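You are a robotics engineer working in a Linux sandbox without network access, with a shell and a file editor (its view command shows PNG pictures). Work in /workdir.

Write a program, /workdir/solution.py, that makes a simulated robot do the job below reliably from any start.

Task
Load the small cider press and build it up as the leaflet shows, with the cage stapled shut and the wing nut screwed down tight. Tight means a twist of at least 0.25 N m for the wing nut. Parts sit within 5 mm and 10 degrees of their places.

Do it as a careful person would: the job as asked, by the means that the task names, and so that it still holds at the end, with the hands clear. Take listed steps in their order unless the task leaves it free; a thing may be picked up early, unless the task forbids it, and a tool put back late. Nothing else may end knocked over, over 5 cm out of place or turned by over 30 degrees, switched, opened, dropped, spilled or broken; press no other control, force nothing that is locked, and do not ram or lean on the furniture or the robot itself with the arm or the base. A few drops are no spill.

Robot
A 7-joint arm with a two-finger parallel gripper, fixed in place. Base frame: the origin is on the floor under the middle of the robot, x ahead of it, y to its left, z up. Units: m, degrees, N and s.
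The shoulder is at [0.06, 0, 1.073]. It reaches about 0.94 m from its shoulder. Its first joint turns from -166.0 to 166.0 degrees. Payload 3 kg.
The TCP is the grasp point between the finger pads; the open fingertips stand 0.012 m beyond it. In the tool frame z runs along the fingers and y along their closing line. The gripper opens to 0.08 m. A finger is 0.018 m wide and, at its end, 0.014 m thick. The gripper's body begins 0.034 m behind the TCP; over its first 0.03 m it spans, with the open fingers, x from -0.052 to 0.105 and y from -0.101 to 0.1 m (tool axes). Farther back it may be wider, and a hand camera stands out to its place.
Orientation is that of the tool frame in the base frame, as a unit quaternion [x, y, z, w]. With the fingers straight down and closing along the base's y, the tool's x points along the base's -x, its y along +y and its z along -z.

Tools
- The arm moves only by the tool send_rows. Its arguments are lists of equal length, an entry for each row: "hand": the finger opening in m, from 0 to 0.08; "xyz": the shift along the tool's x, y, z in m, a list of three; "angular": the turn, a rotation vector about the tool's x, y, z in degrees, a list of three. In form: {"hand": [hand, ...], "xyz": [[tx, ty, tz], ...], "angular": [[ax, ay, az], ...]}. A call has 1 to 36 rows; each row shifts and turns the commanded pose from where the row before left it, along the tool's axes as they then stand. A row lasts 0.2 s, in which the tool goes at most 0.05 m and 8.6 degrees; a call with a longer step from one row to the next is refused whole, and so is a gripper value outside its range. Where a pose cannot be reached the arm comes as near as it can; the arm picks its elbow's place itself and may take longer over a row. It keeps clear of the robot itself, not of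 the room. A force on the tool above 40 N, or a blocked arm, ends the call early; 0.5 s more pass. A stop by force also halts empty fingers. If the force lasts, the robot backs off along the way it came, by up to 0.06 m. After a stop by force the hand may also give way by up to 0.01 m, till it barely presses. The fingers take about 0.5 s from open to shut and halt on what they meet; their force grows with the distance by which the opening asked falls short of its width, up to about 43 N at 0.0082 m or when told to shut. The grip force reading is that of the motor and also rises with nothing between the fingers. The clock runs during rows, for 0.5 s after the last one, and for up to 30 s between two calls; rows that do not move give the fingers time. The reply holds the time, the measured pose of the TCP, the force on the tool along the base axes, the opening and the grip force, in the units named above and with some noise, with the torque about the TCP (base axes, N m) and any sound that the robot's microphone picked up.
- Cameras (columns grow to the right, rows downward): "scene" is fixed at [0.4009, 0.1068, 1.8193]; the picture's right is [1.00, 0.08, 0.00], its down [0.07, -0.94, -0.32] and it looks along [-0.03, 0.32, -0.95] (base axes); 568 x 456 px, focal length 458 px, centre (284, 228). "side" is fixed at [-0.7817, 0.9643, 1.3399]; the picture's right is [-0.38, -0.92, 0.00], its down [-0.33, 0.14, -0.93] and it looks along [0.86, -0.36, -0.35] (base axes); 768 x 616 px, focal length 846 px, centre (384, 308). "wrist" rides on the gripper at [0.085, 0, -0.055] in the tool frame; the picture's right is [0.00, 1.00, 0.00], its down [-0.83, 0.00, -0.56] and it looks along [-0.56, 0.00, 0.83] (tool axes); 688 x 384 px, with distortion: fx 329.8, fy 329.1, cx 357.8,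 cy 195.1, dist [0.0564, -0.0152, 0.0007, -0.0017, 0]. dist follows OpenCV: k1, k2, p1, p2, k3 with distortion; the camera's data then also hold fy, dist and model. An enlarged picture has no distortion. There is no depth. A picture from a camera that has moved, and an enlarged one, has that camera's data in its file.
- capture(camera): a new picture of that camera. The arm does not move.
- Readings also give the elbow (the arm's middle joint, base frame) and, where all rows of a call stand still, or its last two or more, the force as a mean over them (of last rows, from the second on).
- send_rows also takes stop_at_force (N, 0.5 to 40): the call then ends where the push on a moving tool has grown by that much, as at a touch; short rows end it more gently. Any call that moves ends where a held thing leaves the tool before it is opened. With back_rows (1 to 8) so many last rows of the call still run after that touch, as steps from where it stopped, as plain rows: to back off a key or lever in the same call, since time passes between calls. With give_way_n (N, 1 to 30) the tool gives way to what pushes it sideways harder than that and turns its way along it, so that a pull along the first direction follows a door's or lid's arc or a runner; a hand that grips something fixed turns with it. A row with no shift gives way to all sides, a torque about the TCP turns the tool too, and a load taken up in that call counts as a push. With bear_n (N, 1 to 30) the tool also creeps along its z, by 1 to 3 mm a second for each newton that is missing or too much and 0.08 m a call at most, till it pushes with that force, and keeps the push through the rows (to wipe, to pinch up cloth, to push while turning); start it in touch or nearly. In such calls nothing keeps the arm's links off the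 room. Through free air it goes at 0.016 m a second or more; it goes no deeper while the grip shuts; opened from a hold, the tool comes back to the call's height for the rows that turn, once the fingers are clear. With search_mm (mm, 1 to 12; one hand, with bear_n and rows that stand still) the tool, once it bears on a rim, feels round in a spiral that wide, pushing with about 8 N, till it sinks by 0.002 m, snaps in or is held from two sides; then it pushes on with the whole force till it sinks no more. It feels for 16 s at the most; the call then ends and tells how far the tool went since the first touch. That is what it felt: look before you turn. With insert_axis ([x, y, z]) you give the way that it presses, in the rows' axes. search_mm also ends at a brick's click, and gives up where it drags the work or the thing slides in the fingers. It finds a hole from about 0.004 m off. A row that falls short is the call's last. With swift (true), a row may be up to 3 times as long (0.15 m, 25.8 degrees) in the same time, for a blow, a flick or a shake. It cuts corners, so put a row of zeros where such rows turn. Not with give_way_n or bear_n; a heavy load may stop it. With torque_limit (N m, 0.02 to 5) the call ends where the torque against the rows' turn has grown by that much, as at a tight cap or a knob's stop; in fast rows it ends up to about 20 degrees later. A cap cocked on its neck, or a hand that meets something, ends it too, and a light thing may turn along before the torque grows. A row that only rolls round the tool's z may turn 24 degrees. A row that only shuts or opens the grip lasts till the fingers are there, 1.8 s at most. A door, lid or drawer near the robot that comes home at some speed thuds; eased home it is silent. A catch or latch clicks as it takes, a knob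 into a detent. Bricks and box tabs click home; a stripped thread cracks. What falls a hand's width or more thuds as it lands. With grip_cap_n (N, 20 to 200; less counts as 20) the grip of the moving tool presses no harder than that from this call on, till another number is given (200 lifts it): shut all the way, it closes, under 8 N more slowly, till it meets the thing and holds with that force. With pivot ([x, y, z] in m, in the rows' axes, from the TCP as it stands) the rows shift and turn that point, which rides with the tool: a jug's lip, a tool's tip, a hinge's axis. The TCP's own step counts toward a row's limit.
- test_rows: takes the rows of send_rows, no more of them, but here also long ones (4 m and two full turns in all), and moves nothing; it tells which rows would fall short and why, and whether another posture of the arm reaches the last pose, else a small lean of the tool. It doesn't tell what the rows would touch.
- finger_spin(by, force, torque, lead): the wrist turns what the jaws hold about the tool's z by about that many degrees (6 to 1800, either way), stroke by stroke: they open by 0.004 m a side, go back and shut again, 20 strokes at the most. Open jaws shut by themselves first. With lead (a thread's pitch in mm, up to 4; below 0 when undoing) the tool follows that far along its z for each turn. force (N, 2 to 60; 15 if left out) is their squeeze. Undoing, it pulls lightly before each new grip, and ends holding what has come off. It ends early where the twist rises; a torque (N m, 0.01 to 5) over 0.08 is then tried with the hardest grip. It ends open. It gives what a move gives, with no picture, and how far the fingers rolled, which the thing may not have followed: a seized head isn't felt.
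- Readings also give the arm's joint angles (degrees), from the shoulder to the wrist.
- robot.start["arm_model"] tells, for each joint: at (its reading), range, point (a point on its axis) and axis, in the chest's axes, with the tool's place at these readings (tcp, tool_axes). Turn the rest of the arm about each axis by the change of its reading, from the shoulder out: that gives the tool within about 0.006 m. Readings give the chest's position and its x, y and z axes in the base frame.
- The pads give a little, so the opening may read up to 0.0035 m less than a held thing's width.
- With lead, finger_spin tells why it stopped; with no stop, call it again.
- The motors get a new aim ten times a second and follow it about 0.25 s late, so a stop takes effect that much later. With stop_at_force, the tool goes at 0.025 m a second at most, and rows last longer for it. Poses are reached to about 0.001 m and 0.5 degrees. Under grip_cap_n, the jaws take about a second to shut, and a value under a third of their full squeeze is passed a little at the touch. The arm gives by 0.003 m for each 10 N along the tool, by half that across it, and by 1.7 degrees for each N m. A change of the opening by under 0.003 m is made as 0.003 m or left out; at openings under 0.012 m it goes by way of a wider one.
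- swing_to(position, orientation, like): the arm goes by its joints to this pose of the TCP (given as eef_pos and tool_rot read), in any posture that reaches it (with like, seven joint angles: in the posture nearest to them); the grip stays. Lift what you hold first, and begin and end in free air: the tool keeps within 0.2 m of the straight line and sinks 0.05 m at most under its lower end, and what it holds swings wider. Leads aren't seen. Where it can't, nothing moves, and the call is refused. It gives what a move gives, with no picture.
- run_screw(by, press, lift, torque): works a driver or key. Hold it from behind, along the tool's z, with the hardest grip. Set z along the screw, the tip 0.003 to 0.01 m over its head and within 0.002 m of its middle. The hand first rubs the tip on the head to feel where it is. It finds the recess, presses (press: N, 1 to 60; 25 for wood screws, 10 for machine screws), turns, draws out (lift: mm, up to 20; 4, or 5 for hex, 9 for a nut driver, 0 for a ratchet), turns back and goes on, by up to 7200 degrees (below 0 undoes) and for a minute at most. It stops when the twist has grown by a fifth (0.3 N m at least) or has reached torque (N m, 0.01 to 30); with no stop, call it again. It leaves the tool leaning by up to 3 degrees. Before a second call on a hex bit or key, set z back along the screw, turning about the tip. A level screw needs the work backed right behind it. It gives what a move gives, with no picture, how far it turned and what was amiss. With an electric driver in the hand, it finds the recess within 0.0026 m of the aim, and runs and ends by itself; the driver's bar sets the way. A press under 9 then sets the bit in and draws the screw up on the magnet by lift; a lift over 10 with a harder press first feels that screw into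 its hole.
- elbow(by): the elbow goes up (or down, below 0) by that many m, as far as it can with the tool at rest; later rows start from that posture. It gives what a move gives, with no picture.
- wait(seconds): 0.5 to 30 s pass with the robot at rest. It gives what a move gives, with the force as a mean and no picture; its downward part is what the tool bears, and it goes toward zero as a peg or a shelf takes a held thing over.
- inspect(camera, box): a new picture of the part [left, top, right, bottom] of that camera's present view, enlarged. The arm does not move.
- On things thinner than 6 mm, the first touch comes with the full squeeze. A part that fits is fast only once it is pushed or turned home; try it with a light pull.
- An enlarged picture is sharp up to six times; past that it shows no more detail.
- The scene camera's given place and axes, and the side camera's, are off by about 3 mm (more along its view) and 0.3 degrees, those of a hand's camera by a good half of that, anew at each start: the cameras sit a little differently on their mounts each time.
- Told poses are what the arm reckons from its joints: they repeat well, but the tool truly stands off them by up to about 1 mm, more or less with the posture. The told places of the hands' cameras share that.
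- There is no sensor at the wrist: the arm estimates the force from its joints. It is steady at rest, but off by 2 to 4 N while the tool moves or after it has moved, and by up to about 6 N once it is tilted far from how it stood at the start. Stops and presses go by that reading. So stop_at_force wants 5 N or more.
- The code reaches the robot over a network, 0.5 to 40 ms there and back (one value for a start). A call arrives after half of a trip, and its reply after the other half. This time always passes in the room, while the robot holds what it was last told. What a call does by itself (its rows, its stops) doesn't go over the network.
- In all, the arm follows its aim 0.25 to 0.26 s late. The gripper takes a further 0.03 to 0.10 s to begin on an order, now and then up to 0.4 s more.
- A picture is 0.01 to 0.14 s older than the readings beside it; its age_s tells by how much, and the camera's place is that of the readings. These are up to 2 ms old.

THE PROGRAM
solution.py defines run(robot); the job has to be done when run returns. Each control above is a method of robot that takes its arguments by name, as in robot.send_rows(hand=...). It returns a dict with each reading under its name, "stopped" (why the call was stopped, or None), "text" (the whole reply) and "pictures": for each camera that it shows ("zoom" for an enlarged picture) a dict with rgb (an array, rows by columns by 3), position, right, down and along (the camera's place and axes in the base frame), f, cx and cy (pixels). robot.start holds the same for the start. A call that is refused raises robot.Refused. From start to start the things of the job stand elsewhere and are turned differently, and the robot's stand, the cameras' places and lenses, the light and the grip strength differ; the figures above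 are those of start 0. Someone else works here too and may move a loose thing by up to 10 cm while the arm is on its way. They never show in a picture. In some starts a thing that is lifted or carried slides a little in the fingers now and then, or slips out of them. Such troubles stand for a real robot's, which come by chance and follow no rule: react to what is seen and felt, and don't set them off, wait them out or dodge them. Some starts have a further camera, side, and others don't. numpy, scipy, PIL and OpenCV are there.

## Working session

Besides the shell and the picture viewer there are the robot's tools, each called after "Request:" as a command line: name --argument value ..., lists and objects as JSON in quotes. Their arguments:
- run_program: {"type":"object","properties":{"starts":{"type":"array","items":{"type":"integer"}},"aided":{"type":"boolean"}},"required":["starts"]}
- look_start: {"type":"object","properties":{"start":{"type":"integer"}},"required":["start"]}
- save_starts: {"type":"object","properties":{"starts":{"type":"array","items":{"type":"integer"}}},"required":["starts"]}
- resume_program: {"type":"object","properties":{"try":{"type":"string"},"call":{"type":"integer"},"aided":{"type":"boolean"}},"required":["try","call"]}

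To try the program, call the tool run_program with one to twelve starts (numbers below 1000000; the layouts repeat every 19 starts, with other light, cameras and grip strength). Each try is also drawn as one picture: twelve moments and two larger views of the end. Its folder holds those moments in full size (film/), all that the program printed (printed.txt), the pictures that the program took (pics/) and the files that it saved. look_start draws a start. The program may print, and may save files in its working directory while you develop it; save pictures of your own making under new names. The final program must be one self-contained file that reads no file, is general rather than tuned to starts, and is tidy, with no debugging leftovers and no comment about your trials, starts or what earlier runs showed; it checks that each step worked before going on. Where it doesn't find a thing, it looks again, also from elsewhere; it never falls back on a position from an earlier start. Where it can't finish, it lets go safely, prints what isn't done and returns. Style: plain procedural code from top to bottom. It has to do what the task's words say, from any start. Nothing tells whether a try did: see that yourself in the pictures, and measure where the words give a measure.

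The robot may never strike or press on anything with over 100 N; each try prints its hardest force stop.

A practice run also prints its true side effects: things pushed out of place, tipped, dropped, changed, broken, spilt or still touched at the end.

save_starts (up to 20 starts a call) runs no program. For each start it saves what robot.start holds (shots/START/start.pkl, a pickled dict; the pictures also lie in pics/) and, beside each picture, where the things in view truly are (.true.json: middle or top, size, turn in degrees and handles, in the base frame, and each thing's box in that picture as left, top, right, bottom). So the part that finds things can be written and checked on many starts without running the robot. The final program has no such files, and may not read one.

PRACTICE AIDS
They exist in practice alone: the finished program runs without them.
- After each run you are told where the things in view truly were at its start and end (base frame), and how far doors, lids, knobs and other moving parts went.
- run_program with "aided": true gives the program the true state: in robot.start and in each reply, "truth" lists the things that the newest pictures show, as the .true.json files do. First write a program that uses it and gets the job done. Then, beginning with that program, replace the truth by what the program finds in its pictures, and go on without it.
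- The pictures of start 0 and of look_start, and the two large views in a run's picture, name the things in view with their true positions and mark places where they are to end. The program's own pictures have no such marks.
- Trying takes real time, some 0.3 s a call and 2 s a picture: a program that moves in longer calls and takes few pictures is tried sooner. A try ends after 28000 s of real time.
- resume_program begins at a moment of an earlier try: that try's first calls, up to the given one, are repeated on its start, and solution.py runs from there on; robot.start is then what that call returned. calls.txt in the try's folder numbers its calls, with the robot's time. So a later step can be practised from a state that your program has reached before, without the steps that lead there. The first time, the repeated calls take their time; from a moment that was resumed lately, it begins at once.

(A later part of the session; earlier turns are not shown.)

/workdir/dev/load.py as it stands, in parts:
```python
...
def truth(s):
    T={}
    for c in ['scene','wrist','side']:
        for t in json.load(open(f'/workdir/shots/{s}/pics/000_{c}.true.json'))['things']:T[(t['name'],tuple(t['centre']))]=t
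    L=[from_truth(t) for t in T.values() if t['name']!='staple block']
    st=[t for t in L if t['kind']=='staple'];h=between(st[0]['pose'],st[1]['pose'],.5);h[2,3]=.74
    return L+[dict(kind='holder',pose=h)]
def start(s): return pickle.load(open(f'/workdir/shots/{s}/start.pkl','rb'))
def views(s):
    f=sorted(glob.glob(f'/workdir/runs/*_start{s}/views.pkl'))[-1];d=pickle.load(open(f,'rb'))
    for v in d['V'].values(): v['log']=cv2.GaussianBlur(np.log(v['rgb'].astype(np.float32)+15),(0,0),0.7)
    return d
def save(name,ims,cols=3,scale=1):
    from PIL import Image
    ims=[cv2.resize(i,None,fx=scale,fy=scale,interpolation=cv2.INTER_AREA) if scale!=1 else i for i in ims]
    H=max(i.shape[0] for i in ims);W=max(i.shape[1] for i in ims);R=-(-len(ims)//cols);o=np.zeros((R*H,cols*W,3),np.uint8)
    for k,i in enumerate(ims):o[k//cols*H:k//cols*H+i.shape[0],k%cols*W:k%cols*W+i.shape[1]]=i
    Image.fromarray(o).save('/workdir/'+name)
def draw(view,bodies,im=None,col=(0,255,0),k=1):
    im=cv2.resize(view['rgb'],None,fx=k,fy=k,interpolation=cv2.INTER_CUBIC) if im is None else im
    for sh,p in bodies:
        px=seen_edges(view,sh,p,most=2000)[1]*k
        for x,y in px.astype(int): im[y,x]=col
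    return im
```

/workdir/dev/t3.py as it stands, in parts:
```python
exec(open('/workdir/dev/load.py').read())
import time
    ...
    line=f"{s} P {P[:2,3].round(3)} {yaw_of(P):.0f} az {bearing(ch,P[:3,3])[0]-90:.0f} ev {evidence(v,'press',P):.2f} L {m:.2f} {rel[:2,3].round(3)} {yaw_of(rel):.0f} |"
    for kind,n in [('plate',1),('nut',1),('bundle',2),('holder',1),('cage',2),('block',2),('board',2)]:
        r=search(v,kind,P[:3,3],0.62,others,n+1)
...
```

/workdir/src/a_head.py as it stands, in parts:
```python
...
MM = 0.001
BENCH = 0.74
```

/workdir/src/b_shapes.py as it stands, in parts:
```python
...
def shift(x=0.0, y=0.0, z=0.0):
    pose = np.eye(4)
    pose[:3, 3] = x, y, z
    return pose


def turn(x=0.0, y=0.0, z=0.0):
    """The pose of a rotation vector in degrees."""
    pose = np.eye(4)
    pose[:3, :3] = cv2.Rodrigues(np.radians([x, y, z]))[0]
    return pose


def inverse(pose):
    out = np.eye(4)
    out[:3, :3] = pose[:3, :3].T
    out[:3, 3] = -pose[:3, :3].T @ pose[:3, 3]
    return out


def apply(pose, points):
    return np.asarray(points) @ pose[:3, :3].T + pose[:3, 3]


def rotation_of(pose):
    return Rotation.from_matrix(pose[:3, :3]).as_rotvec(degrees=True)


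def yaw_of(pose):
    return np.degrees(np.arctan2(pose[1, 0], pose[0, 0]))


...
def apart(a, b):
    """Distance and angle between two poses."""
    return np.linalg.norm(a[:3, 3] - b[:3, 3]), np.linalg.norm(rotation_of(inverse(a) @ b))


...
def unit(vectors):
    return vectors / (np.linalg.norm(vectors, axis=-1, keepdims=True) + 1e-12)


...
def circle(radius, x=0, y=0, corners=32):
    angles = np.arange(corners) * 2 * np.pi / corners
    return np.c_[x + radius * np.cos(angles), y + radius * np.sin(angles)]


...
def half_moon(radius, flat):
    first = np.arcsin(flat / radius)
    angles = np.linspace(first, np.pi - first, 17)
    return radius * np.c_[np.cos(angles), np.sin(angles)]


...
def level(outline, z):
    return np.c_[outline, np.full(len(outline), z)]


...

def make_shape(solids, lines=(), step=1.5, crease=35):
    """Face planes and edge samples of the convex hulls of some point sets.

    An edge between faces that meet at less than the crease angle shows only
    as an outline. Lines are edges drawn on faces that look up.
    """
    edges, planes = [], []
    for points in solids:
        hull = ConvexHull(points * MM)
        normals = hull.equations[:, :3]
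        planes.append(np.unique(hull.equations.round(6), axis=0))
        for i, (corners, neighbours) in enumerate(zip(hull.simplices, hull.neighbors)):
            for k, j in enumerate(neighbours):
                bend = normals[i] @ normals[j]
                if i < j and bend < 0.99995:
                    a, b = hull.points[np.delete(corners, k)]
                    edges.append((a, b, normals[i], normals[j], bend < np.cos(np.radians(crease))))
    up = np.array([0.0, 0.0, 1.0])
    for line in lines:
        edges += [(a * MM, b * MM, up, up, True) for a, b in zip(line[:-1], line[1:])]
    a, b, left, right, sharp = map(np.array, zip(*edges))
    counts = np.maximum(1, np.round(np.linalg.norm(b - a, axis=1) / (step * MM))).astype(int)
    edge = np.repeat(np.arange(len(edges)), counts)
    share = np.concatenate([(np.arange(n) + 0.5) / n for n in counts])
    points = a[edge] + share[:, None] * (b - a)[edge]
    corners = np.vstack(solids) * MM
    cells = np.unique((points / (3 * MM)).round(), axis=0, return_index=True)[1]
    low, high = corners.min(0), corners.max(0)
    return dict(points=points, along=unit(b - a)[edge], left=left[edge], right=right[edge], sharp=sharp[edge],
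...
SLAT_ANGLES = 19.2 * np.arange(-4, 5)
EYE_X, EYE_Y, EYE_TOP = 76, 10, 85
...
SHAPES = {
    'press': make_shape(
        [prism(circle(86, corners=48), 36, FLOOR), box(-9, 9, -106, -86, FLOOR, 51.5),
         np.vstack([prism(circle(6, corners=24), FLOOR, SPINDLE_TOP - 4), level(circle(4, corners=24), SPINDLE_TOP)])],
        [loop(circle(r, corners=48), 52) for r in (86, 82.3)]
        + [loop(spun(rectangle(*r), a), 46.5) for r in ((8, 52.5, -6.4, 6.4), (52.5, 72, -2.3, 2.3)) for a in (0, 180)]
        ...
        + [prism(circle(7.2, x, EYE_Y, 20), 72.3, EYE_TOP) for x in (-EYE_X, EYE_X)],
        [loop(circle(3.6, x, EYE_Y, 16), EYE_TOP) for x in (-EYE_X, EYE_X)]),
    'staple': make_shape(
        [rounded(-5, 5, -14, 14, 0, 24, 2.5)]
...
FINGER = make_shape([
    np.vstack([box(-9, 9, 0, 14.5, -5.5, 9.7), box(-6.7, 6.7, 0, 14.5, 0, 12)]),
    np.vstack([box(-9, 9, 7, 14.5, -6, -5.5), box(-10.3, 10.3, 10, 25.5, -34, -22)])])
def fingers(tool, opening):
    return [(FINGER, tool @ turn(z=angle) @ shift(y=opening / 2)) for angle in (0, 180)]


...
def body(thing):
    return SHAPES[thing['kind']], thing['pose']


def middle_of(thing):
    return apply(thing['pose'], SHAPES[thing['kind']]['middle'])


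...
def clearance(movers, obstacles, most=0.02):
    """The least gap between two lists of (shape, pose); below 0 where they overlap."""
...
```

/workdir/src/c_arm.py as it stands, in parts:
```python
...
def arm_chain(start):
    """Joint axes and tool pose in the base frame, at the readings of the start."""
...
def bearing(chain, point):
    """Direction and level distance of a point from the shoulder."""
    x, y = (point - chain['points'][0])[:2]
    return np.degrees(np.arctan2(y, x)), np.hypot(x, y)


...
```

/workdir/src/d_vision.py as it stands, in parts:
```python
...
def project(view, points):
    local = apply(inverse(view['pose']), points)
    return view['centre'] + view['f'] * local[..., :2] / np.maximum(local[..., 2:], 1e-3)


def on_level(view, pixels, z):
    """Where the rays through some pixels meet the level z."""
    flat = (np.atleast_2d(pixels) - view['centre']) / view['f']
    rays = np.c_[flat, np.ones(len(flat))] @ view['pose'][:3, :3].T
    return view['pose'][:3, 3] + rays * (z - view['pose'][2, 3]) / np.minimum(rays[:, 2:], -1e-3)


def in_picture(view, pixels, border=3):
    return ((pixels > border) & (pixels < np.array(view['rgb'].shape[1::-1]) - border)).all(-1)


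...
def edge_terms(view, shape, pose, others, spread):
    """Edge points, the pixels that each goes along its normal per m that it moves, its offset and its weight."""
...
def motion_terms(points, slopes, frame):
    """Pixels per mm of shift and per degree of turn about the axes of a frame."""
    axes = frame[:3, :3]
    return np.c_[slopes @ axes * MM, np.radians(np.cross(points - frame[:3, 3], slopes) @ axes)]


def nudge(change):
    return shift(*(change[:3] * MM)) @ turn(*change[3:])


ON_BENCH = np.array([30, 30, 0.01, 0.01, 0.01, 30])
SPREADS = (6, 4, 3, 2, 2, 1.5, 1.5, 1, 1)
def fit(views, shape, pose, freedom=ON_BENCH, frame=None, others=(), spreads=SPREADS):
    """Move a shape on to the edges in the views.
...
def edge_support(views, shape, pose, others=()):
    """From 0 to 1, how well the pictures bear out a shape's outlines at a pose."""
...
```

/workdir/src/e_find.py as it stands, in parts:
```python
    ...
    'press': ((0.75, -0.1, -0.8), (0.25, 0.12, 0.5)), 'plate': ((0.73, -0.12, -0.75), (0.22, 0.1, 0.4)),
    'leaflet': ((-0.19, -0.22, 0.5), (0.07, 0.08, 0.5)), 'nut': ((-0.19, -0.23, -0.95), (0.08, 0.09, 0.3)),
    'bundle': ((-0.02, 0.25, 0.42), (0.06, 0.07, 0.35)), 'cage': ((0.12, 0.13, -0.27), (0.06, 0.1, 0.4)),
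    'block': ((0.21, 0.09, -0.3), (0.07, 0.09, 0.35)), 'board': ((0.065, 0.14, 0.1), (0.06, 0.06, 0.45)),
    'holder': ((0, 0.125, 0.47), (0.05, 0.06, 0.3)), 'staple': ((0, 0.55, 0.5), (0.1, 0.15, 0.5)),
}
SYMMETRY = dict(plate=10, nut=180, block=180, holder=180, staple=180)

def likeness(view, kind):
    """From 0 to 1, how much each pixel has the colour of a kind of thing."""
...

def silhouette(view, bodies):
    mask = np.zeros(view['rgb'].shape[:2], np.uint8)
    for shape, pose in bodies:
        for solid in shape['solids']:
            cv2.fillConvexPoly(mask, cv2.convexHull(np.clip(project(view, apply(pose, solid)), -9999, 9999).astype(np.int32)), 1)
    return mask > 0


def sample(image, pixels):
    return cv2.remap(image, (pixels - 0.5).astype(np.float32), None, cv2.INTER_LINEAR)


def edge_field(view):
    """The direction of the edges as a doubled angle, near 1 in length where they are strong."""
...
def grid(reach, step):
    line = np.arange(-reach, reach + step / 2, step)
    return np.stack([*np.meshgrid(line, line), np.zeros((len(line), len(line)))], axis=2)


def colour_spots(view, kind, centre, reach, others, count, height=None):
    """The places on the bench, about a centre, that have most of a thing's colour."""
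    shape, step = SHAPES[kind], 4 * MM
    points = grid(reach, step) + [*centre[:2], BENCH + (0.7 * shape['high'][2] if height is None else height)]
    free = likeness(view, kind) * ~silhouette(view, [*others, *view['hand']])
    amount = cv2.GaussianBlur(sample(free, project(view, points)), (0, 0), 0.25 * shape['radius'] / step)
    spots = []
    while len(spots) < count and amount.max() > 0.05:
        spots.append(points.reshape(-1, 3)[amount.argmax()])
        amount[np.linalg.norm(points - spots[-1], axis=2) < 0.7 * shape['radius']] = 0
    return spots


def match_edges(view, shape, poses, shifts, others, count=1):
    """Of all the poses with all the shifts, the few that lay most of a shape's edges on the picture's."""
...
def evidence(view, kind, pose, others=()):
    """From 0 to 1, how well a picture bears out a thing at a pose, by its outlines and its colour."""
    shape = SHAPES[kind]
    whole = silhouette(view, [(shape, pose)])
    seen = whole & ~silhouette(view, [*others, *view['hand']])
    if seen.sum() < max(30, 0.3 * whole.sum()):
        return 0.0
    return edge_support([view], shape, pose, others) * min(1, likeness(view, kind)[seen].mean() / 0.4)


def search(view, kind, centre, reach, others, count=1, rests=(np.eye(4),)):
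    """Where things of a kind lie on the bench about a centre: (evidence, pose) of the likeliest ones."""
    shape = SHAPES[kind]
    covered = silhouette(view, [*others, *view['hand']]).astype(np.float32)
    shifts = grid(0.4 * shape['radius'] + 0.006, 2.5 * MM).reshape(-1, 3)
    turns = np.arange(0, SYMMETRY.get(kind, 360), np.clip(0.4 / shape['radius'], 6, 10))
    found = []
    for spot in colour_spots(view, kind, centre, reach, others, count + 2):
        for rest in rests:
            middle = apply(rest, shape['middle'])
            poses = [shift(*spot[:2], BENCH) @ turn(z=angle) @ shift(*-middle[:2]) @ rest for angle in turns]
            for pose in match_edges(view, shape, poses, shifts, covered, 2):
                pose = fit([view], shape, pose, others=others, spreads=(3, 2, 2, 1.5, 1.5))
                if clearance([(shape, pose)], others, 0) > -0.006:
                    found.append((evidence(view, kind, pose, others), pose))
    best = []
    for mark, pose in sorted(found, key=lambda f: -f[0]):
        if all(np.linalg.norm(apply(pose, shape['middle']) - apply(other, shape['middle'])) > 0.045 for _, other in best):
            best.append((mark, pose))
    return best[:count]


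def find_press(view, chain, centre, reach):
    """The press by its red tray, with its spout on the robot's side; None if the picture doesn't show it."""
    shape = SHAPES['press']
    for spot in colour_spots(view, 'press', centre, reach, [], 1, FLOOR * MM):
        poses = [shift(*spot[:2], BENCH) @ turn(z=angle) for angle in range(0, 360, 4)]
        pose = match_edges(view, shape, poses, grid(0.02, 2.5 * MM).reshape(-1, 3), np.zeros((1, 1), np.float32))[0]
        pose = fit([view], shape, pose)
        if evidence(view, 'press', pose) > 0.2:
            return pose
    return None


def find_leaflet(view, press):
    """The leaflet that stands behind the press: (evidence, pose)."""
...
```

View /workdir/a.png

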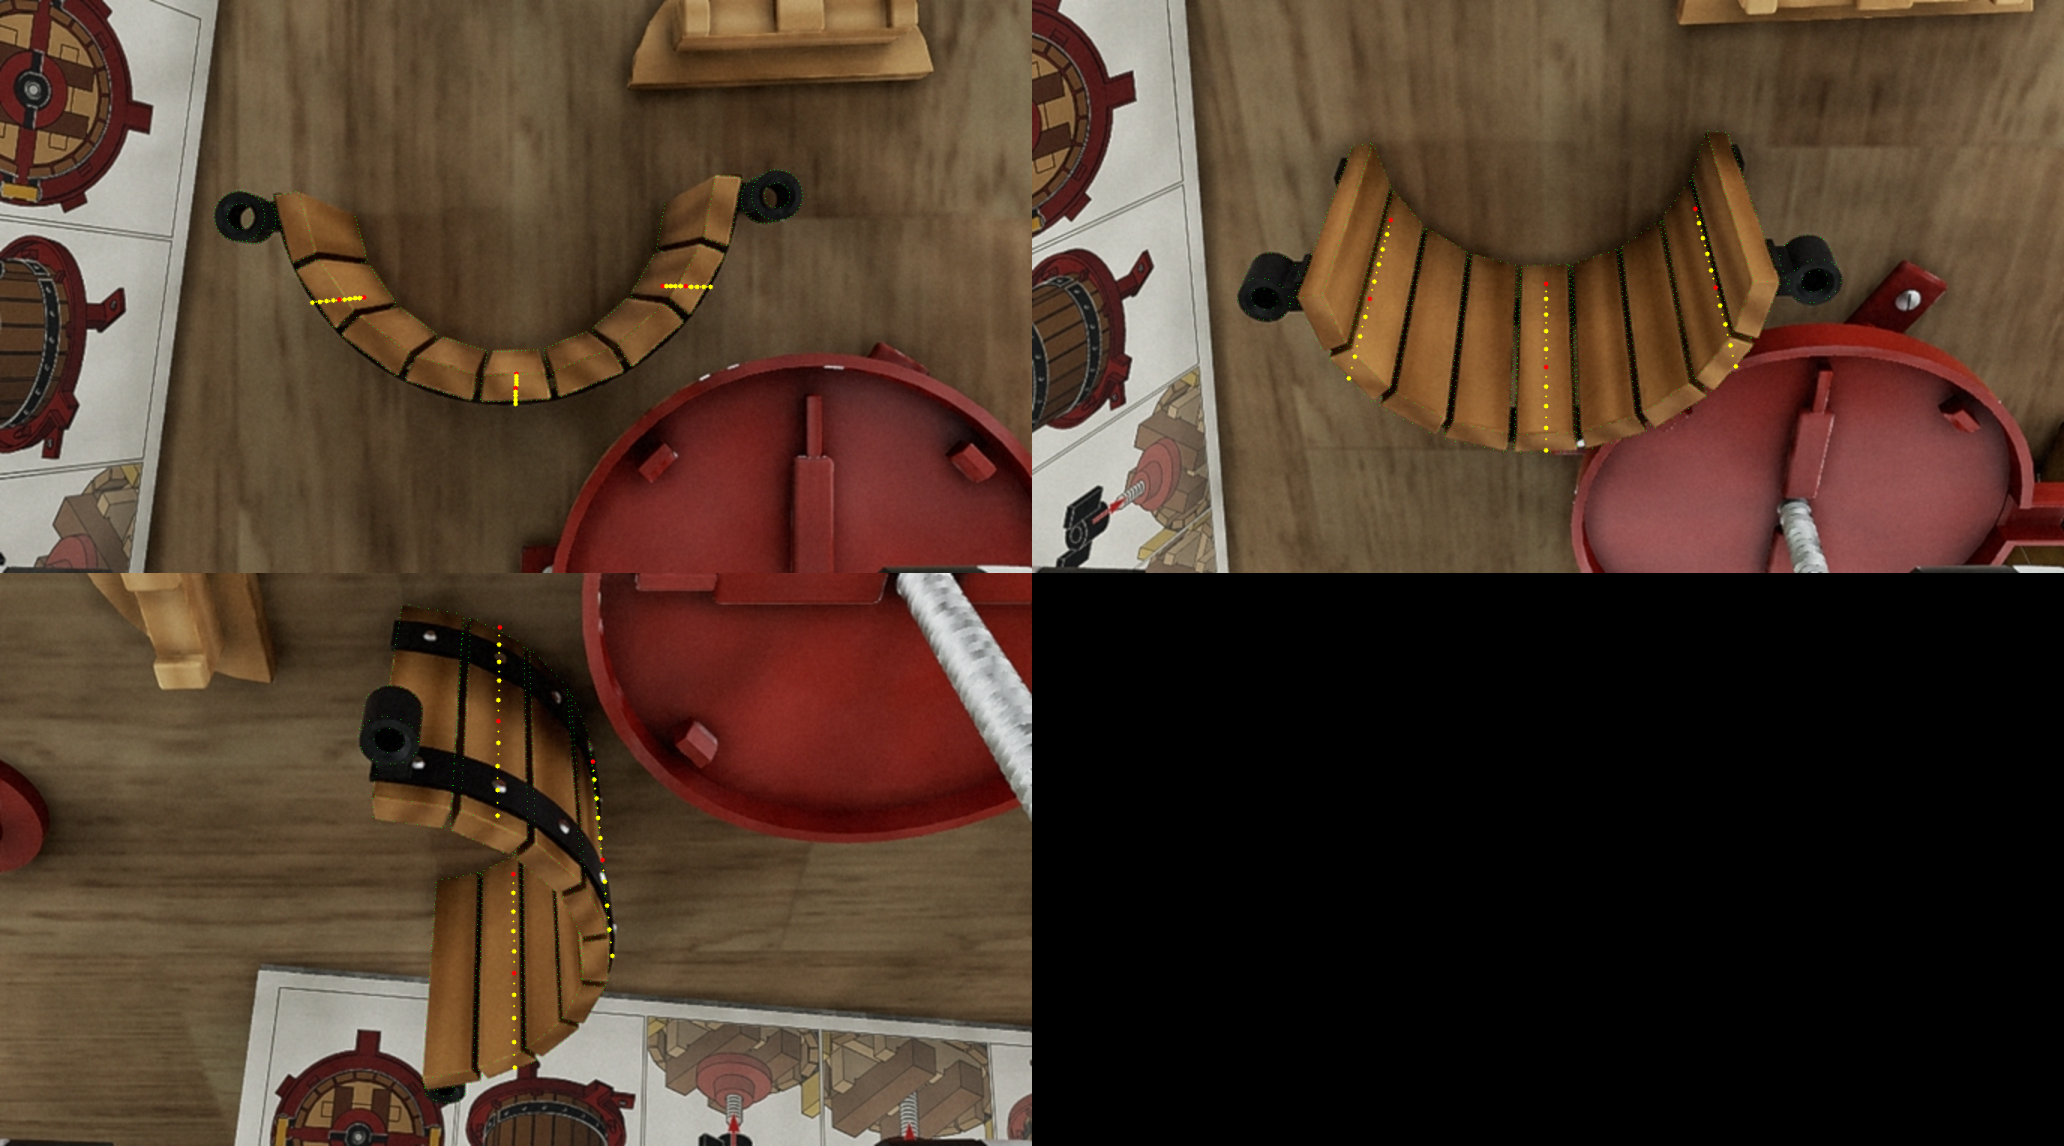

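```bash
cd /workdir && python3 - <<'E'
import re
def sub(f,a,b,n=1):
    s=open(f).read();assert s.count(a)>=1,(f,a);open(f,'w').write(s.replace(a,b) if n==0 else s.replace(a,b,n))
open('dev/ed.py','w').write('''def sub(f,a,b,n=1):
    f='/workdir/src/'+f if '/' not in f else f
    s=open(f).read();assert s.count(a)>=1,('MISSING',f,a);assert n==0 or s.count(a)==n,('COUNT',s.count(a),a);open(f,'w').write(s.replace(a,b))
''')
f='src/b_shapes.py'
sub(f,'def make_shape(solids, lines=(), step=1.5, crease=35):','def make_shape(solids, lines=(), hoops=(), step=1.5, crease=35):')
sub(f,'as an outline. Lines are edges drawn on faces that look up.','as an outline. Lines are edges drawn on faces that look up, and hoops are\n    edges drawn on faces that look away from the z axis.')
sub(f,'''    a, b, left, right, sharp = map''','''    for line in hoops:
        edges += [(a * MM, b * MM, *[unit((a + b) * [1, 1, 0])] * 2, True) for a, b in zip(line[:-1], line[1:])]
    a, b, left, right, sharp = map''')
sub(f,'''for x in (-EYE_X, EYE_X)]),
    'staple\'''','''for x in (-EYE_X, EYE_X)],
        [level(half_moon(65.5, 5), z) for z in (11.5, 24.5, 72.5)]),
    'staple\'''')
f='src/e_find.py'
sub(f,'''def silhouette(''','''def bench_mask(view):
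    """The hull of the largest wooden face in a picture."""
    wood = cv2.morphologyEx((likeness(view, 'bench') > 0.3).astype(np.uint8), cv2.MORPH_OPEN, np.ones((7, 7)))
    outlines = cv2.findContours(wood, cv2.RETR_EXTERNAL, cv2.CHAIN_APPROX_SIMPLE)[0]
    if view['camera'] == 'wrist' or not outlines:
        return np.ones_like(wood)
    return cv2.dilate(cv2.fillConvexPoly(wood * 0, cv2.convexHull(max(outlines, key=cv2.contourArea)), 1), np.ones((15, 15)))


def silhouette(''')
sub(f,"""'staple': ((0, 0.55, 0.5), (0.1, 0.15, 0.5)),
""","""'staple': ((0, 0.55, 0.5), (0.1, 0.15, 0.5)),
    'bench': ((0, 0.02, 0), (0.08, 0.08, 0.6)), 'iron': ((-0.19, -0.23, -1.2), (0.12, 0.14, 0.5)),
""")
sub(f,'''    free = likeness(view, kind) * ~silhouette(view, [*others, *view['hand']])
    amount = cv2.GaussianBlur(sample(free, project(view, points)), (0, 0), 0.25 * shape['radius'] / step)
''','''    free, pixels = bench_mask(view) * ~silhouette(view, [*others, *view['hand']]), project(view, points)
    colour, edges = (cv2.GaussianBlur(sample(image * free, pixels), (0, 0), 0.25 * shape['radius'] / step)
                     for image in (likeness(view, kind), np.linalg.norm(edge_field(view), axis=2) ** 2))
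    amount = colour * np.sqrt(edges)
''')
sub(f,"amount.max() > 0.05","amount.max() > 0.01")
sub(f,'''    return edge_support([view], shape, pose, others) * min(1, likeness(view, kind)[seen].mean() / 0.4)
''','''    mark = edge_support([view], shape, pose, others) * min(1, likeness(view, kind)[seen].mean() / 0.4)
    if kind == 'cage':
        eyes = apply(pose, np.vstack([level(circle(5.4, x, EYE_Y, 12), EYE_TOP) for x in (-EYE_X, EYE_X)]) * MM)
        mark *= 0.6 + sample(likeness(view, 'iron'), project(view, eyes)[None]).mean()
    return mark
''')
sub(f,'''            for pose in match_edges(view, shape, poses, shifts, covered, 2):
''','''            poses = match_edges(view, shape, poses, shifts, covered, 2)
            if kind == 'cage':
                poses += [poses[0] @ turn(z=angle) for angle in SLAT_ANGLES[[2, 3, 5, 6]]]
            for pose in poses:
''')
E
sed -i "s/('cage',2),('block',2),('board',2)/('block',2),('cage',2),('board',2)/" dev/t3.py
export OMP_NUM_THREADS=1 OPENBLAS_NUM_THREADS=1; time python3 dev/t3.py
```

```text
0 P [0.352 0.576] -45 az -27 ev 0.59 L 0.67 [0.006 0.233] -8 | pl0.69 nu0.93 (0.13) bu0.85 0.80 ho0.46 (0.17) bl0.80 0.74 ca0.67 0.45 (0.19) bo0.81 0.56 17s
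1 P [0.419 0.425] -45 az -40 ev 0.55 L 0.62 [0.044 0.251] -2 | pl0.69 nu0.89 (0.32) bu0.83 0.44 ho0.72 (0.11) bl0.64 0.39!!0.269,85 (0.27) ca0.98 0.34!!0.008,20 (0.19) bo0.76 0.73 16s
2 P [ 0.562 -0.357] -135 az -125 ev 0.45 L 0.75 [0.05  0.262] 3 | pl0.72 nu0.85 (0.00) bu0.84 0.82 ho0.67 (0.25) bl0.78 0.56 (0.15) ca0.60 0.59 (0.17) bo0.89 0.75 16s
3 P [0.453 0.392] -45 az -45 ev 0.44 L 0.79 [0.059 0.26 ] 1 | pl0.67 nu0.83 (0.02) bu0.87 0.86 ho0.69 (0.14) bl0.66 0.57 (0.25) ca0.60 0.56 (0.15) bo0.79 0.72 16s
4 P [0.427 0.424] -45 az -41 ev 0.47 L 0.64 [-0.053  0.239] 1 | pl0.60 nu0.66 (0.08) bu0.89 0.80 ho0.65 (0.08) bl0.91 0.78 (0.19) ca0.57 0.48 (0.21) bo0.74 0.71 17s
5 P [0.246 0.495] -0 az -21 ev 0.54 L 0.82 [0.058 0.257] 1 | pl0.67 nu0.06!!0.496,50 (0.04) bu0.88 0.76 (0.00) ho0.40 (0.12) bl0.65 0.62 (0.16) ca0.57 0.48 (0.19) bo0.74 0.69 17s
6 P [0.391 0.529] -45 az -32 ev 0.46 L 0.80 [0.07 0.26] -3 | pl0.59 nu0.50 (0.07) bu0.80 0.77 ho0.65 (0.16) bl0.81 0.79 ca0.54 0.51 (0.19) bo0.86 0.68 17s
7 P [0.465 0.459] -45 az -41 ev 0.54 L 0.79 [0.026 0.242] -4 | pl0.81 nu0.01!!0.313,13 (0.00) bu0.87 0.83 ho0.53 (0.14) bl0.85 0.79 ca0.51 0.34 (0.15) bo0.87 0.74 (0.06) 17s
8 P [ 0.701 -0.003] -90 az -90 ev 0.54 L 0.51 [-0.063  0.263] -1 | pl0.60 nu0.85 (0.20) bu0.90 0.89 ho0.66 (0.09) bl0.68 0.36!!0.292,46 (0.30) ca0.77 0.18!!0.204,45 (0.17) bo0.70 0.13!!0.059,73 (0.13) 17s
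9 P [0.708 0.053] -90 az -85 ev 0.52 L 0.57 [-0.011  0.256] -3 | pl0.71 nu0.68 (0.18) bu0.87 0.87 ho0.51 (0.08) bl0.85 0.46!!0.284,2 (0.35) ca0.97 0.20!!0.004,26 (0.13) bo0.79 0.73 17s
10 P [0.534 0.469] -45 az -45 ev 0.54 L 0.75 [-0.037  0.234] -4 | pl0.71 nu0.79 (0.13) bu0.94 0.92 ho0.53 (0.13) bl0.80 0.38!!0.247,88 (0.34) ca0.64 0.19!!0.113,60 (0.14) bo0.79 0.63 16s
11 P [0.421 0.5  ] -45 az -36 ev 0.51 L 0.70 [0.035 0.256] 0 | pl0.63 nu0.82 (0.10) bu0.90 0.79 ho0.55 (0.11) bl0.81 0.60 (0.40) ca0.74 0.73 (0.06) bo0.87 0.63 16s
12 P [0.421 0.493] -45 az -36 ev 0.38 L 0.55 [-0.04   0.252] 4 | pl0.71 nu0.80 (0.13) bu0.90 0.89 (0.01) ho0.61 (0.07) bl0.90 0.77 ca0.66 0.53 (0.18) bo0.87 0.80 17s
13 P [0.388 0.452] -45 az -36 ev 0.41 L 0.56 [0.044 0.245] -0 | pl0.37 nu0.62 (0.60) bu0.81 0.76 (0.00) ho0.69 (0.06) bl0.70 0.59 (0.24) ca0.98 0.96 (0.17) bo0.84 0.82 17s
14 P [0.39  0.521] 135 az -32 ev 0.49 L 0.47 [0.142 0.245] -0 | pl0.73 (0.31) nu0.75 (0.13) bu0.91 0.83 ho0.63 (0.11) bl0.75 0.49 (0.15) ca0.53 0.51 (0.19) bo0.84 0.73 16s
15 P [0.393 0.388] -45 az -41 ev 0.38 L 0.56 [-0.047  0.258] 4 | pl0.70 nu0.73 (0.32) bu0.83 0.75 ho0.54 (0.10) bl0.76 0.64 (0.18) ca0.98 0.44 (0.20) bo0.85 0.83 20s
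16 P [0.495 0.497] -45 az -41 ev 0.28 L 0.64 [-0.084  0.246] 6 | pl0.76 nu0.70 (0.44) bu0.85 0.79 ho0.35 (0.19) bl0.67 0.56 (0.16) ca0.49 0.19!!0.145,149 (0.12) bo0.72 0.68 18s
17 P [0.53  0.456] -45 az -46 ev 0.54 L 0.66 [-0.009  0.25 ] 4 | pl0.81 nu0.73 (0.48) bu0.84 0.69 ho0.63 (0.16) bl0.84 0.75 (0.19) ca0.70 0.69 (0.16) bo0.89 0.82 18s
18 P [0.459 0.527] -45 az -37 ev 0.51 L 0.66 [-0.03   0.257] 3 | pl0.74 nu0.66 (0.18) bu0.87 0.78 (0.06) ho0.48 (0.12) bl0.68 0.60 (0.32) ca0.92 0.89 (0.16) bo0.87 0.82 17s
real	5m25.946s
user	5m39.711s
sys	0m7.030s
```

```bash
cd /workdir && cat > dev/t4.py <<'E'
exec(open('/workdir/dev/load.py').read())
ims=[]
for s,kind in [(5,'nut'),(7,'nut'),(1,'cage'),(16,'cage'),(7,'cage'),(13,'nut')]:
    v=views(s)['V']['scene']
    for t in truth(s):
        if t['kind']!=kind:continue
        p=fit([v],SHAPES[kind],t['pose']);x,y=project(v,middle_of(t)).astype(int)
        print(s,kind,round(evidence(v,kind,p),2),round(edge_support([v],SHAPES[kind],p),2),bench_mask(v)[y,x],np.round(apart(p,t['pose']),3))
        im=draw(v,[(SHAPES[kind],p)],k=2);ims.append(im[max(0,2*y-200):2*y+200,max(0,2*x-200):2*x+200])
save('a.png',ims,5,1)
E
python3 dev/t4.py
```

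```text
5 nut 0.77 0.95 1 [0.006 0.293]
7 nut 0.46 0.96 1 [0.007 0.569]
1 cage 0.96 0.74 1 [0.007 0.375]
1 cage 0.44 0.6 1 [0.001 0.248]
16 cage 0.6 0.72 1 [0.003 0.42 ]
16 cage 0.43 0.59 1 [0.002 0.057]
7 cage 0.34 0.75 1 [0.005 0.168]
7 cage 0.51 0.84 1 [0.006 0.028]
13 nut 0.41 0.46 1 [2.000e-03 4.455e+00]
```

View /workdir/a.png

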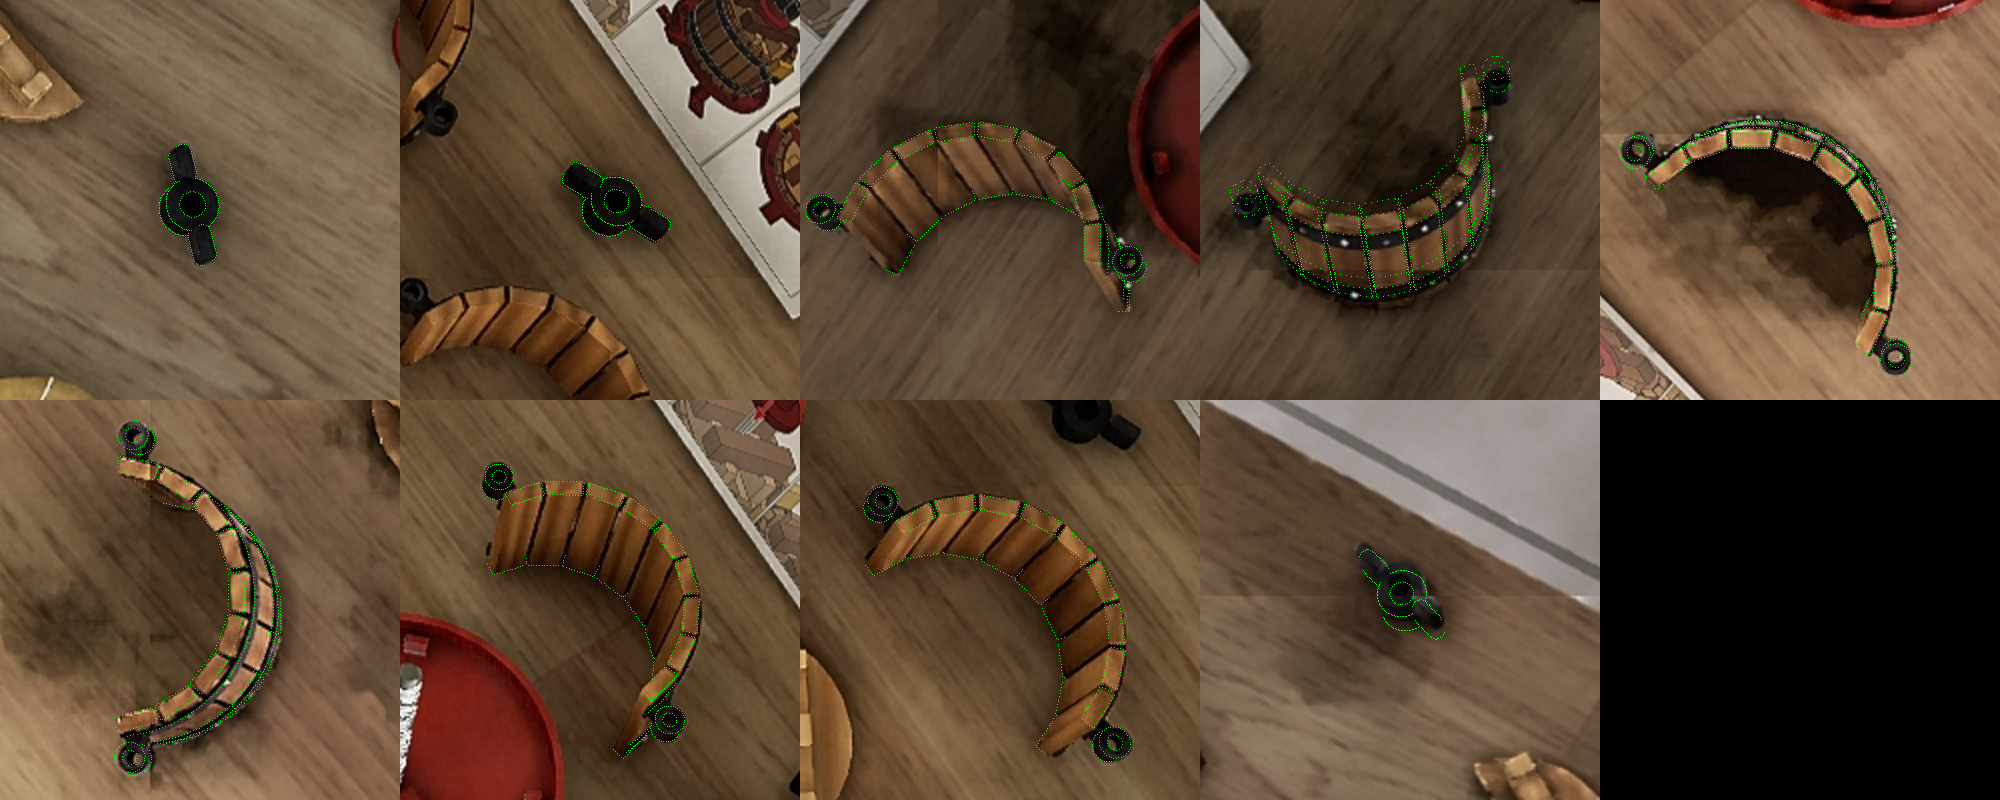

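```bash
cd /workdir && python3 - <<'E'
exec(open('dev/ed.py').read())
f='e_find.py'
s=open('src/e_find.py').read()
a=s.index('def search(');b=s.index('def find_press(')
s=s[:a]+'''def search(view, kind, centre, reach, others, rests=(np.eye(4),)):
    """Where a thing of a kind most likely lies on the bench about a centre: (evidence, pose)."""
    shape = SHAPES[kind]
    covered = silhouette(view, [*others, *view['hand']]).astype(np.float32)
    shifts = grid(0.45 * shape['radius'] + 0.006, 2.5 * MM).reshape(-1, 3)
    turns = np.arange(0, SYMMETRY.get(kind, 360), np.clip(0.4 / shape['radius'], 6, 10))
    best = 0.0, None
    for spot in colour_spots(view, kind, centre, reach, others, 5):
        for rest in rests:
            middle = apply(rest, shape['middle'])
            poses = [shift(*spot[:2], BENCH) @ turn(z=angle) @ shift(*-middle[:2]) @ rest for angle in turns]
            poses = [fit([view], shape, pose, others=others, spreads=SPREADS[2:-2]) for pose in match_edges(view, shape, poses, shifts, covered, 3)]
            if kind == 'cage' and poses:
                poses += [fit([view], shape, poses[0] @ turn(z=angle), others=others, spreads=SPREADS[2:-2]) for angle in SLAT_ANGLES[[2, 3, 5, 6]]]
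            found = [(evidence(view, kind, pose, others), pose) for pose in poses if clearance([(shape, pose)], others, 0) > -0.006]
            best = max([best, *found], key=lambda f: f[0])
        if best[0] > 0.6:
            break
    return best


def find_parts(view, kinds, centre, reach, others):
    """Find things of these kinds. The surest are taken first, so that they don't distract from the rest."""
    found, missing = [], list(kinds)
    for needed in (0.5, 0.4, 0.3):
        for kind in list(missing):
            mark, pose = search(view, kind, centre, reach, others + [body(thing) for thing in found])
            if mark > needed:
                found.append(dict(kind=kind, pose=pose, mark=mark))
                missing.remove(kind)
    return found


'''+s[b:]
open('src/e_find.py','w').write(s)
sub(f,"for angle in range(0, 360, 4)]","for angle in bearing(chain, spot)[0] - 90 + np.arange(-88, 89, 4)]")
sub(f,"'nut': ((-0.19, -0.23, -0.95), (0.08, 0.09, 0.3))","'nut': ((-0.2, -0.25, -0.95), (0.11, 0.13, 0.4))")
sub(f,", 'iron': ((-0.19, -0.23, -1.2), (0.12, 0.14, 0.5))",", 'iron': ((-0.2, -0.25, -1.15), (0.15, 0.18, 0.6))")
sub(f,"'cage': ((0.12, 0.13, -0.27), (0.06, 0.1, 0.4))","'cage': ((0.12, 0.13, -0.2), (0.08, 0.13, 0.5))")
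E
cat > dev/t3.py <<'E'
exec(open('/workdir/dev/load.py').read())
import time,multiprocessing as mp
cv2.setNumThreads(1)
S=[int(a) for a in sys.argv[1:]] or range(19)
def one(s):
    t0=time.time();d=views(s);T=truth(s);v=d['V']['scene'];ch=arm_chain(start(s))
    aim=on_level(v,v['centre'],BENCH)[0]
    P=find_press(v,ch,aim,0.5);m,Lf=find_leaflet(v,P)
    others=[(SHAPES['press'],P),(SHAPES['leaflet'],Lf)]
    line=f"{s} L {m:.2f} |"
    F=find_parts(v,['plate','bundle','bundle','holder','board','board','cage','cage','block','block','nut'],P[:3,3],.62,others)
    for f in F:
        kind,p=f['kind'],f['pose']
        e=min((np.linalg.norm(middle_of(t)-apply(p,SHAPES[kind]['middle'])),abs((yaw_of(inverse(t['pose'])@p)+SYMMETRY.get(kind,360)/2)%SYMMETRY.get(kind,360)-SYMMETRY.get(kind,360)/2)) for t in T if t['kind']==kind)
        line+=f" {kind[:2]}{f['mark']:.2f}"+('' if e[0]<.014 and e[1]<6 else f"!!{e[0]:.3f},{e[1]:.0f}")
    print(line,len(F),f'{time.time()-t0:.0f}s',flush=True);return dict(press=P,leaflet=Lf,found=F)
with mp.Pool(2) as p:out=dict(zip(S,p.map(one,S,1)))
if len(S)==19:pickle.dump(out,open('/workdir/dev/fixed.pkl','wb'))
E
export OMP_NUM_THREADS=1 OPENBLAS_NUM_THREADS=1; time python3 dev/t3.py
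```

```text
1 L 0.62 | pl0.69 bu0.83 ho0.72 bo0.75 bo0.73 ca1.01 ca0.98 bl0.64 bl0.80 nu0.89 bu0.45 11 15s
0 L 0.67 | pl0.69 bu0.80 bu0.85 bo0.81 bo0.56 ca1.04 ca0.68 bl0.80 bl0.73 nu0.94 ho0.47 11 21s
2 L 0.75 | pl0.71 bu0.82 bu0.84 ho0.67 bo0.75 bo0.89 ca0.88 ca0.89 bl0.78 bl0.56 nu0.88 11 11s
3 L 0.79 | pl0.67 bu0.86 bu0.87 ho0.69 bo0.72 bo0.79 ca0.88 ca0.84 bl0.66 bl0.57 nu0.91 11 14s
4 L 0.64 | pl0.60 bu0.81 bu0.90 ho0.65 bo0.74 bo0.71 ca0.63 ca0.73 bl0.91 bl0.78 nu0.66 11 11s
6 L 0.80 | pl0.60 bu0.80 bu0.77 ho0.65 bo0.86 bo0.67 ca0.78 ca0.74 bl0.81 bl0.79 nu0.79 11 11s
5 L 0.82 | pl0.67 bu0.88 bu0.76 bo0.74 bo0.69 ca0.88 ca0.76 bl0.65 bl0.61 nu0.95 ho0.40 11 18s
8 L 0.51 | pl0.59 bu0.90 bu0.89 ho0.66 bo0.70 bo0.75 ca1.00 ca0.99 bl0.69 bl0.60 nu0.85 11 11s
7 L 0.79 | pl0.81 bu0.83 bu0.87 ho0.53 bo0.74 bo0.87 ca0.81 ca0.56 bl0.85 bl0.79 nu0.77 11 21s
9 L 0.57 | pl0.67 bu0.87 bu0.87 ho0.51 bo0.73 bo0.79 ca1.04 ca1.03 bl0.85 bl0.73 nu0.68 11 11s
10 L 0.75 | pl0.71 bu0.92 bu0.94 ho0.53 bo0.71 bo0.79 ca1.12 ca0.85 bl0.80 bl0.73 nu0.79 11 11s
11 L 0.70 | pl0.63 bu0.90 bu0.79 ho0.55 bo0.87 bo0.63 ca0.75 ca0.85 bl0.81 bl0.60 nu0.82 11 11s
12 L 0.55 | pl0.71 bu0.89 bu0.90 ho0.61 bo0.87 bo0.80 ca0.75 ca0.86 bl0.90 bl0.77 nu0.80 11 13s
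13 L 0.56 | bu0.76 bu0.81 ho0.69 bo0.82 bo0.83 ca0.99 ca1.03 bl0.70 bl0.59 nu0.62 pl0.37 11 12s
14 L 0.81 | pl0.73 bu0.91 bu0.83 ho0.63 bo0.73 bo0.84 ca0.78 ca0.80 bl0.74 nu0.85 bl0.49 11 11s
15 L 0.56 | pl0.69 bu0.75 bu0.83 ho0.54 bo0.85 bo0.83 ca0.63 ca0.98 bl0.76 bl0.64 nu0.80 11 12s
17 L 0.66 | pl0.80 bu0.84 bu0.69 ho0.63 bo0.89 bo0.82 ca0.88 ca0.84 bl0.75 bl0.84 nu0.77 11 11s
16 L 0.64 | pl0.75 bu0.79 bu0.85 bo0.68 bo0.64 ca0.67 ca0.85 bl0.67 bl0.56 nu0.75 ho0.35 11 24s
18 L 0.66 | pl0.74 bu0.78 bu0.87 bo0.82 bo0.87 ca1.07 ca0.91 bl0.62 bl0.68 nu0.75 ho0.48 11 15s
real	2m15.266s
user	4m19.599s
sys	0m0.720s
```

```bash
cd /workdir && cat >> src/d_vision.py <<'E'


def calibrate(views, press, finger_views=()):
    """Fit the error of a camera's mount together with the place of the press. Returns both."""
    error, total = np.eye(4), np.zeros(12)
    stiffness = 10 / np.array([2, 2, 2, 0.2, 0.2, 0.2, *ON_BENCH]) ** 2
    for spread in (14, 10, 8, 6, 5, 4, 3, 3, 2, 2, 2, 1.5, 1.5, 1.5):
        matrix, vector = np.diag(stiffness), -stiffness * total
        for view, bodies, loose in [(v, [(SHAPES['press'], press)], 1) for v in views] + [(v, v['hand'], 0) for v in finger_views]:
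            view['pose'] = view['told'] @ error
            for shape, pose in bodies:
                points, slopes, offsets, weights = edge_terms(view, shape, pose, view['hand'] * loose, spread)
                terms = np.c_[-motion_terms(points, slopes, view['pose']), loose * motion_terms(points, slopes, press)]
                matrix, vector = matrix + terms.T @ (terms * weights[:, None]), vector + terms.T @ (weights * offsets)
        change = np.linalg.solve(matrix, vector)
        error, press, total = error @ nudge(change[:6]), press @ nudge(change[6:]), total + change
    return error, press
E
cat > dev/t5.py <<'E'
exec(open('/workdir/dev/load.py').read())
import multiprocessing as mp
cv2.setNumThreads(1)
FX=pickle.load(open('dev/fixed.pkl','rb'))
def one(s):
    d=views(s);V=d['V'];vs=[V[f'p{i}'] for i in range(3)]
    for v in V.values():
        if v['camera']=='wrist':v['hand']=fingers(v['tool'],.08)
    P=FX[s]['press'];P=fit(vs,SHAPES['press'],P,spreads=(16,12,10,8,6))
    E,P=calibrate(vs,P)
    for v in V.values():
        if v['camera']=='wrist':v['pose']=v['told']@E
    ind=[(inverse(P)@fit([v],SHAPES['press'],P))[:2,3]/MM for v in vs]
    # parts against truth
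    er=[]
    for n in ['w0','w1']:
        v=V[n]
        for t in truth(s):
            sh,p=body(t);px=project(v,apply(p,sh['corners']))
            if t['kind'] in('staple','holder') or not in_picture(v,px).all() or px[:,1].max()>270:continue
            q=fit([v],sh,p,spreads=SPREADS[2:]);er.append((apply(q,sh['middle'])-middle_of(t))[:2]/MM)
    er=np.array(er)
    F=[(inverse(p)@fit([V['f']],sh,p,freedom=[3,3,3,.01,.01,.01],frame=p,spreads=(8,6,4,3,2,2)))[:3,3]/MM for sh,p in [(FINGER,x[1]) for x in V['f']['hand']] if not V['f'].update(hand=[])]
    print(s,(E[:3,3]/MM).round(1),rotation_of(E).round(2),'P',P[:2,3].round(4),round(yaw_of(P),1),'sup',round(edge_support(vs,SHAPES['press'],P),2),'ind',np.abs(ind).max().round(2),'parts',len(er),np.median(er,0).round(1),er.std(0).round(1),'fing',np.round(F,1).tolist(),flush=True)
    if s in(0,):save('a.png',[draw(v,[(SHAPES['press'],P)],k=2) for v in vs]+[draw(V['f'],fingers(V['f']['tool'],.08),k=2)],2,.75)
    return E,P
with mp.Pool(2) as p:out=p.map(one,range(19),1)
pickle.dump(out,open('dev/calib.pkl','wb'))
E
export OMP_NUM_THREADS=1 OPENBLAS_NUM_THREADS=1; time python3 dev/t5.py
```

```text
1 [ 0.8 -0.7 -8.3] [ 0.09 -0.01 -0.03] P [0.4245 0.4241] -45.0 sup 0.57 ind 0.49 parts 4 [-3.2 -4.3] [1.2 1.5] fing [[-4.8, 1.7, 2.1], [4.7, 1.6, 2.8]]
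0 [ 1.9 -2.2 -8.3] [ 0.12  0.05 -0.03] P [0.3529 0.5665] -44.9 sup 0.5 ind 0.79 parts 6 [-0.7 -2.6] [2.  1.3] fing [[-6.8, 2.4, 4.7], [1.7, -0.7, 0.0]]
2 [-0.4 -1.2 -9.1] [ 0.05 -0.06 -0.01] P [ 0.5666 -0.3537] -135.0 sup 0.45 ind 1.57 parts 6 [-2.1  1.6] [1.2 1.4] fing [[-0.7, -0.5, -0.2], [2.1, -0.4, 0.8]]
3 [ 0.7 -1.8 -5.2] [0.05 0.11 0.02] P [0.4595 0.3883] -45.0 sup 0.46 ind 1.35 parts 4 [-2.8 -2.5] [0.6 1.7] fing [[-5.4, 1.7, 2.7], [4.8, 1.1, 2.0]]
4 [-1.  -1.1 -7.8] [0.12 0.01 0.02] P [0.4249 0.4252] -44.9 sup 0.51 ind 0.73 parts 8 [-1.3 -2.1] [2.5 2.1] fing [[0.1, -0.7, -0.6], [4.4, 0.7, 2.9]]
5 [ 0.6 -0.4 -7.6] [ 0.05 -0.08 -0.03] P [0.2509 0.5007] 0.1 sup 0.48 ind 1.12 parts 5 [ 0.6 -1.4] [2.5 0.8] fing [[-8.0, 2.9, 5.0], [5.5, 2.2, 2.5]]
6 [ 1.7 -1.5 -7.3] [0.17 0.14 0.01] P [0.389  0.5311] -44.7 sup 0.49 ind 0.28 parts 5 [-0.6 -2.8] [1.8 1.6] fing [[-4.0, 1.5, 2.3], [5.6, 2.2, 3.6]]
7 [-0.1 -3.1 -8.3] [0.16 0.04 0.02] P [0.4599 0.4605] -44.9 sup 0.47 ind 0.98 parts 5 [-2.8 -2.3] [1.7 1.9] fing [[-4.7, 1.9, 2.8], [2.5, 0.0, 0.7]]
8 [ 0.3 -1.1 -7.2] [ 0.12 -0.04 -0.02] P [0.7007 0.001 ] -90.4 sup 0.49 ind 1.5 parts 6 [-2.3  0.9] [2.2 3.5] fing [[-4.5, 2.3, 1.9], [5.2, 1.9, 2.8]]
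9 [ 1.5 -0.6 -8.1] [ 0.1  -0.03 -0.05] P [0.7006 0.0498] -89.9 sup 0.53 ind 1.21 parts 6 [-2.4 -1.1] [1.8 2.2] fing [[-4.6, 1.1, 2.2], [4.3, 1.1, 2.1]]
10 [-0.9  0.  -8.3] [ 0.08 -0.1  -0.02] P [0.5308 0.4603] -45.2 sup 0.52 ind 1.21 parts 7 [-3.2 -2.6] [1.1 1.6] fing [[-3.4, 1.4, 1.8], [1.3, -0.5, 0.3]]
11 [-1.2 -0.5 -7.6] [0.09 0.02 0.03] P [0.4257 0.4955] -45.2 sup 0.51 ind 1.24 parts 8 [-1.1 -3.8] [2.6 2.5] fing [[-2.3, -0.1, 1.1], [3.0, 0.5, 1.9]]
12 [ 0.7 -1.2 -6.4] [ 0.16  0.06 -0.  ] P [0.4225 0.4954] -44.9 sup 0.5 ind 0.57 parts 7 [-3.2 -2.6] [1.6 1.2] fing [[-0.2, -0.9, -0.8], [6.7, 2.8, 4.3]]
13 [-0.5 -0.8 -6.7] [0.19 0.04 0.03] P [0.3888 0.4592] -44.9 sup 0.57 ind 0.31 parts 6 [-1.1 -3. ] [2.3 2.2] fing [[-3.3, 1.2, 1.4], [4.5, 1.5, 2.6]]
14 [ 0.3 -1.9 -3.4] [0.13 0.18 0.07] P [0.3901 0.5297] -44.9 sup 0.45 ind 1.2 parts 5 [-1.3 -3.2] [1.5 1.2] fing [[-2.3, -0.7, 0.0], [6.0, 1.6, 3.0]]
15 [ 0.1 -2.6 -8.3] [ 0.16 -0.07 -0.03] P [0.3885 0.3887] -45.0 sup 0.53 ind 0.62 parts 7 [-2.2 -1.9] [2.2 1.3] fing [[-7.4, 2.6, 4.7], [5.4, 1.9, 2.5]]
16 [-1.7 -0.2 -7.6] [ 0.14 -0.06  0.01] P [0.4954 0.4954] -44.8 sup 0.5 ind 0.73 parts 5 [-2.  -2.6] [1.3 1.2] fing [[-0.3, -0.3, -0.8], [2.9, 1.1, 2.2]]
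17 [-2.4 -1.8 -7.4] [ 0.19 -0.12  0.01] P [0.5301 0.4606] -44.9 sup 0.54 ind 0.58 parts 7 [-3.2 -1.6] [1.2 1.9] fing [[-5.0, 2.2, 2.7], [7.1, 2.5, 4.3]]
18 [ -1.2   0.2 -10.1] [ 0.04 -0.08 -0.01] P [0.46  0.531] -45.2 sup 0.48 ind 1.22 parts 6 [-1.9 -1.5] [2.2 1.7] fing [[-4.5, 2.0, 2.4], [5.0, 1.8, 3.5]]
real	0m5.982s
user	0m11.081s
sys	0m0.317s
```

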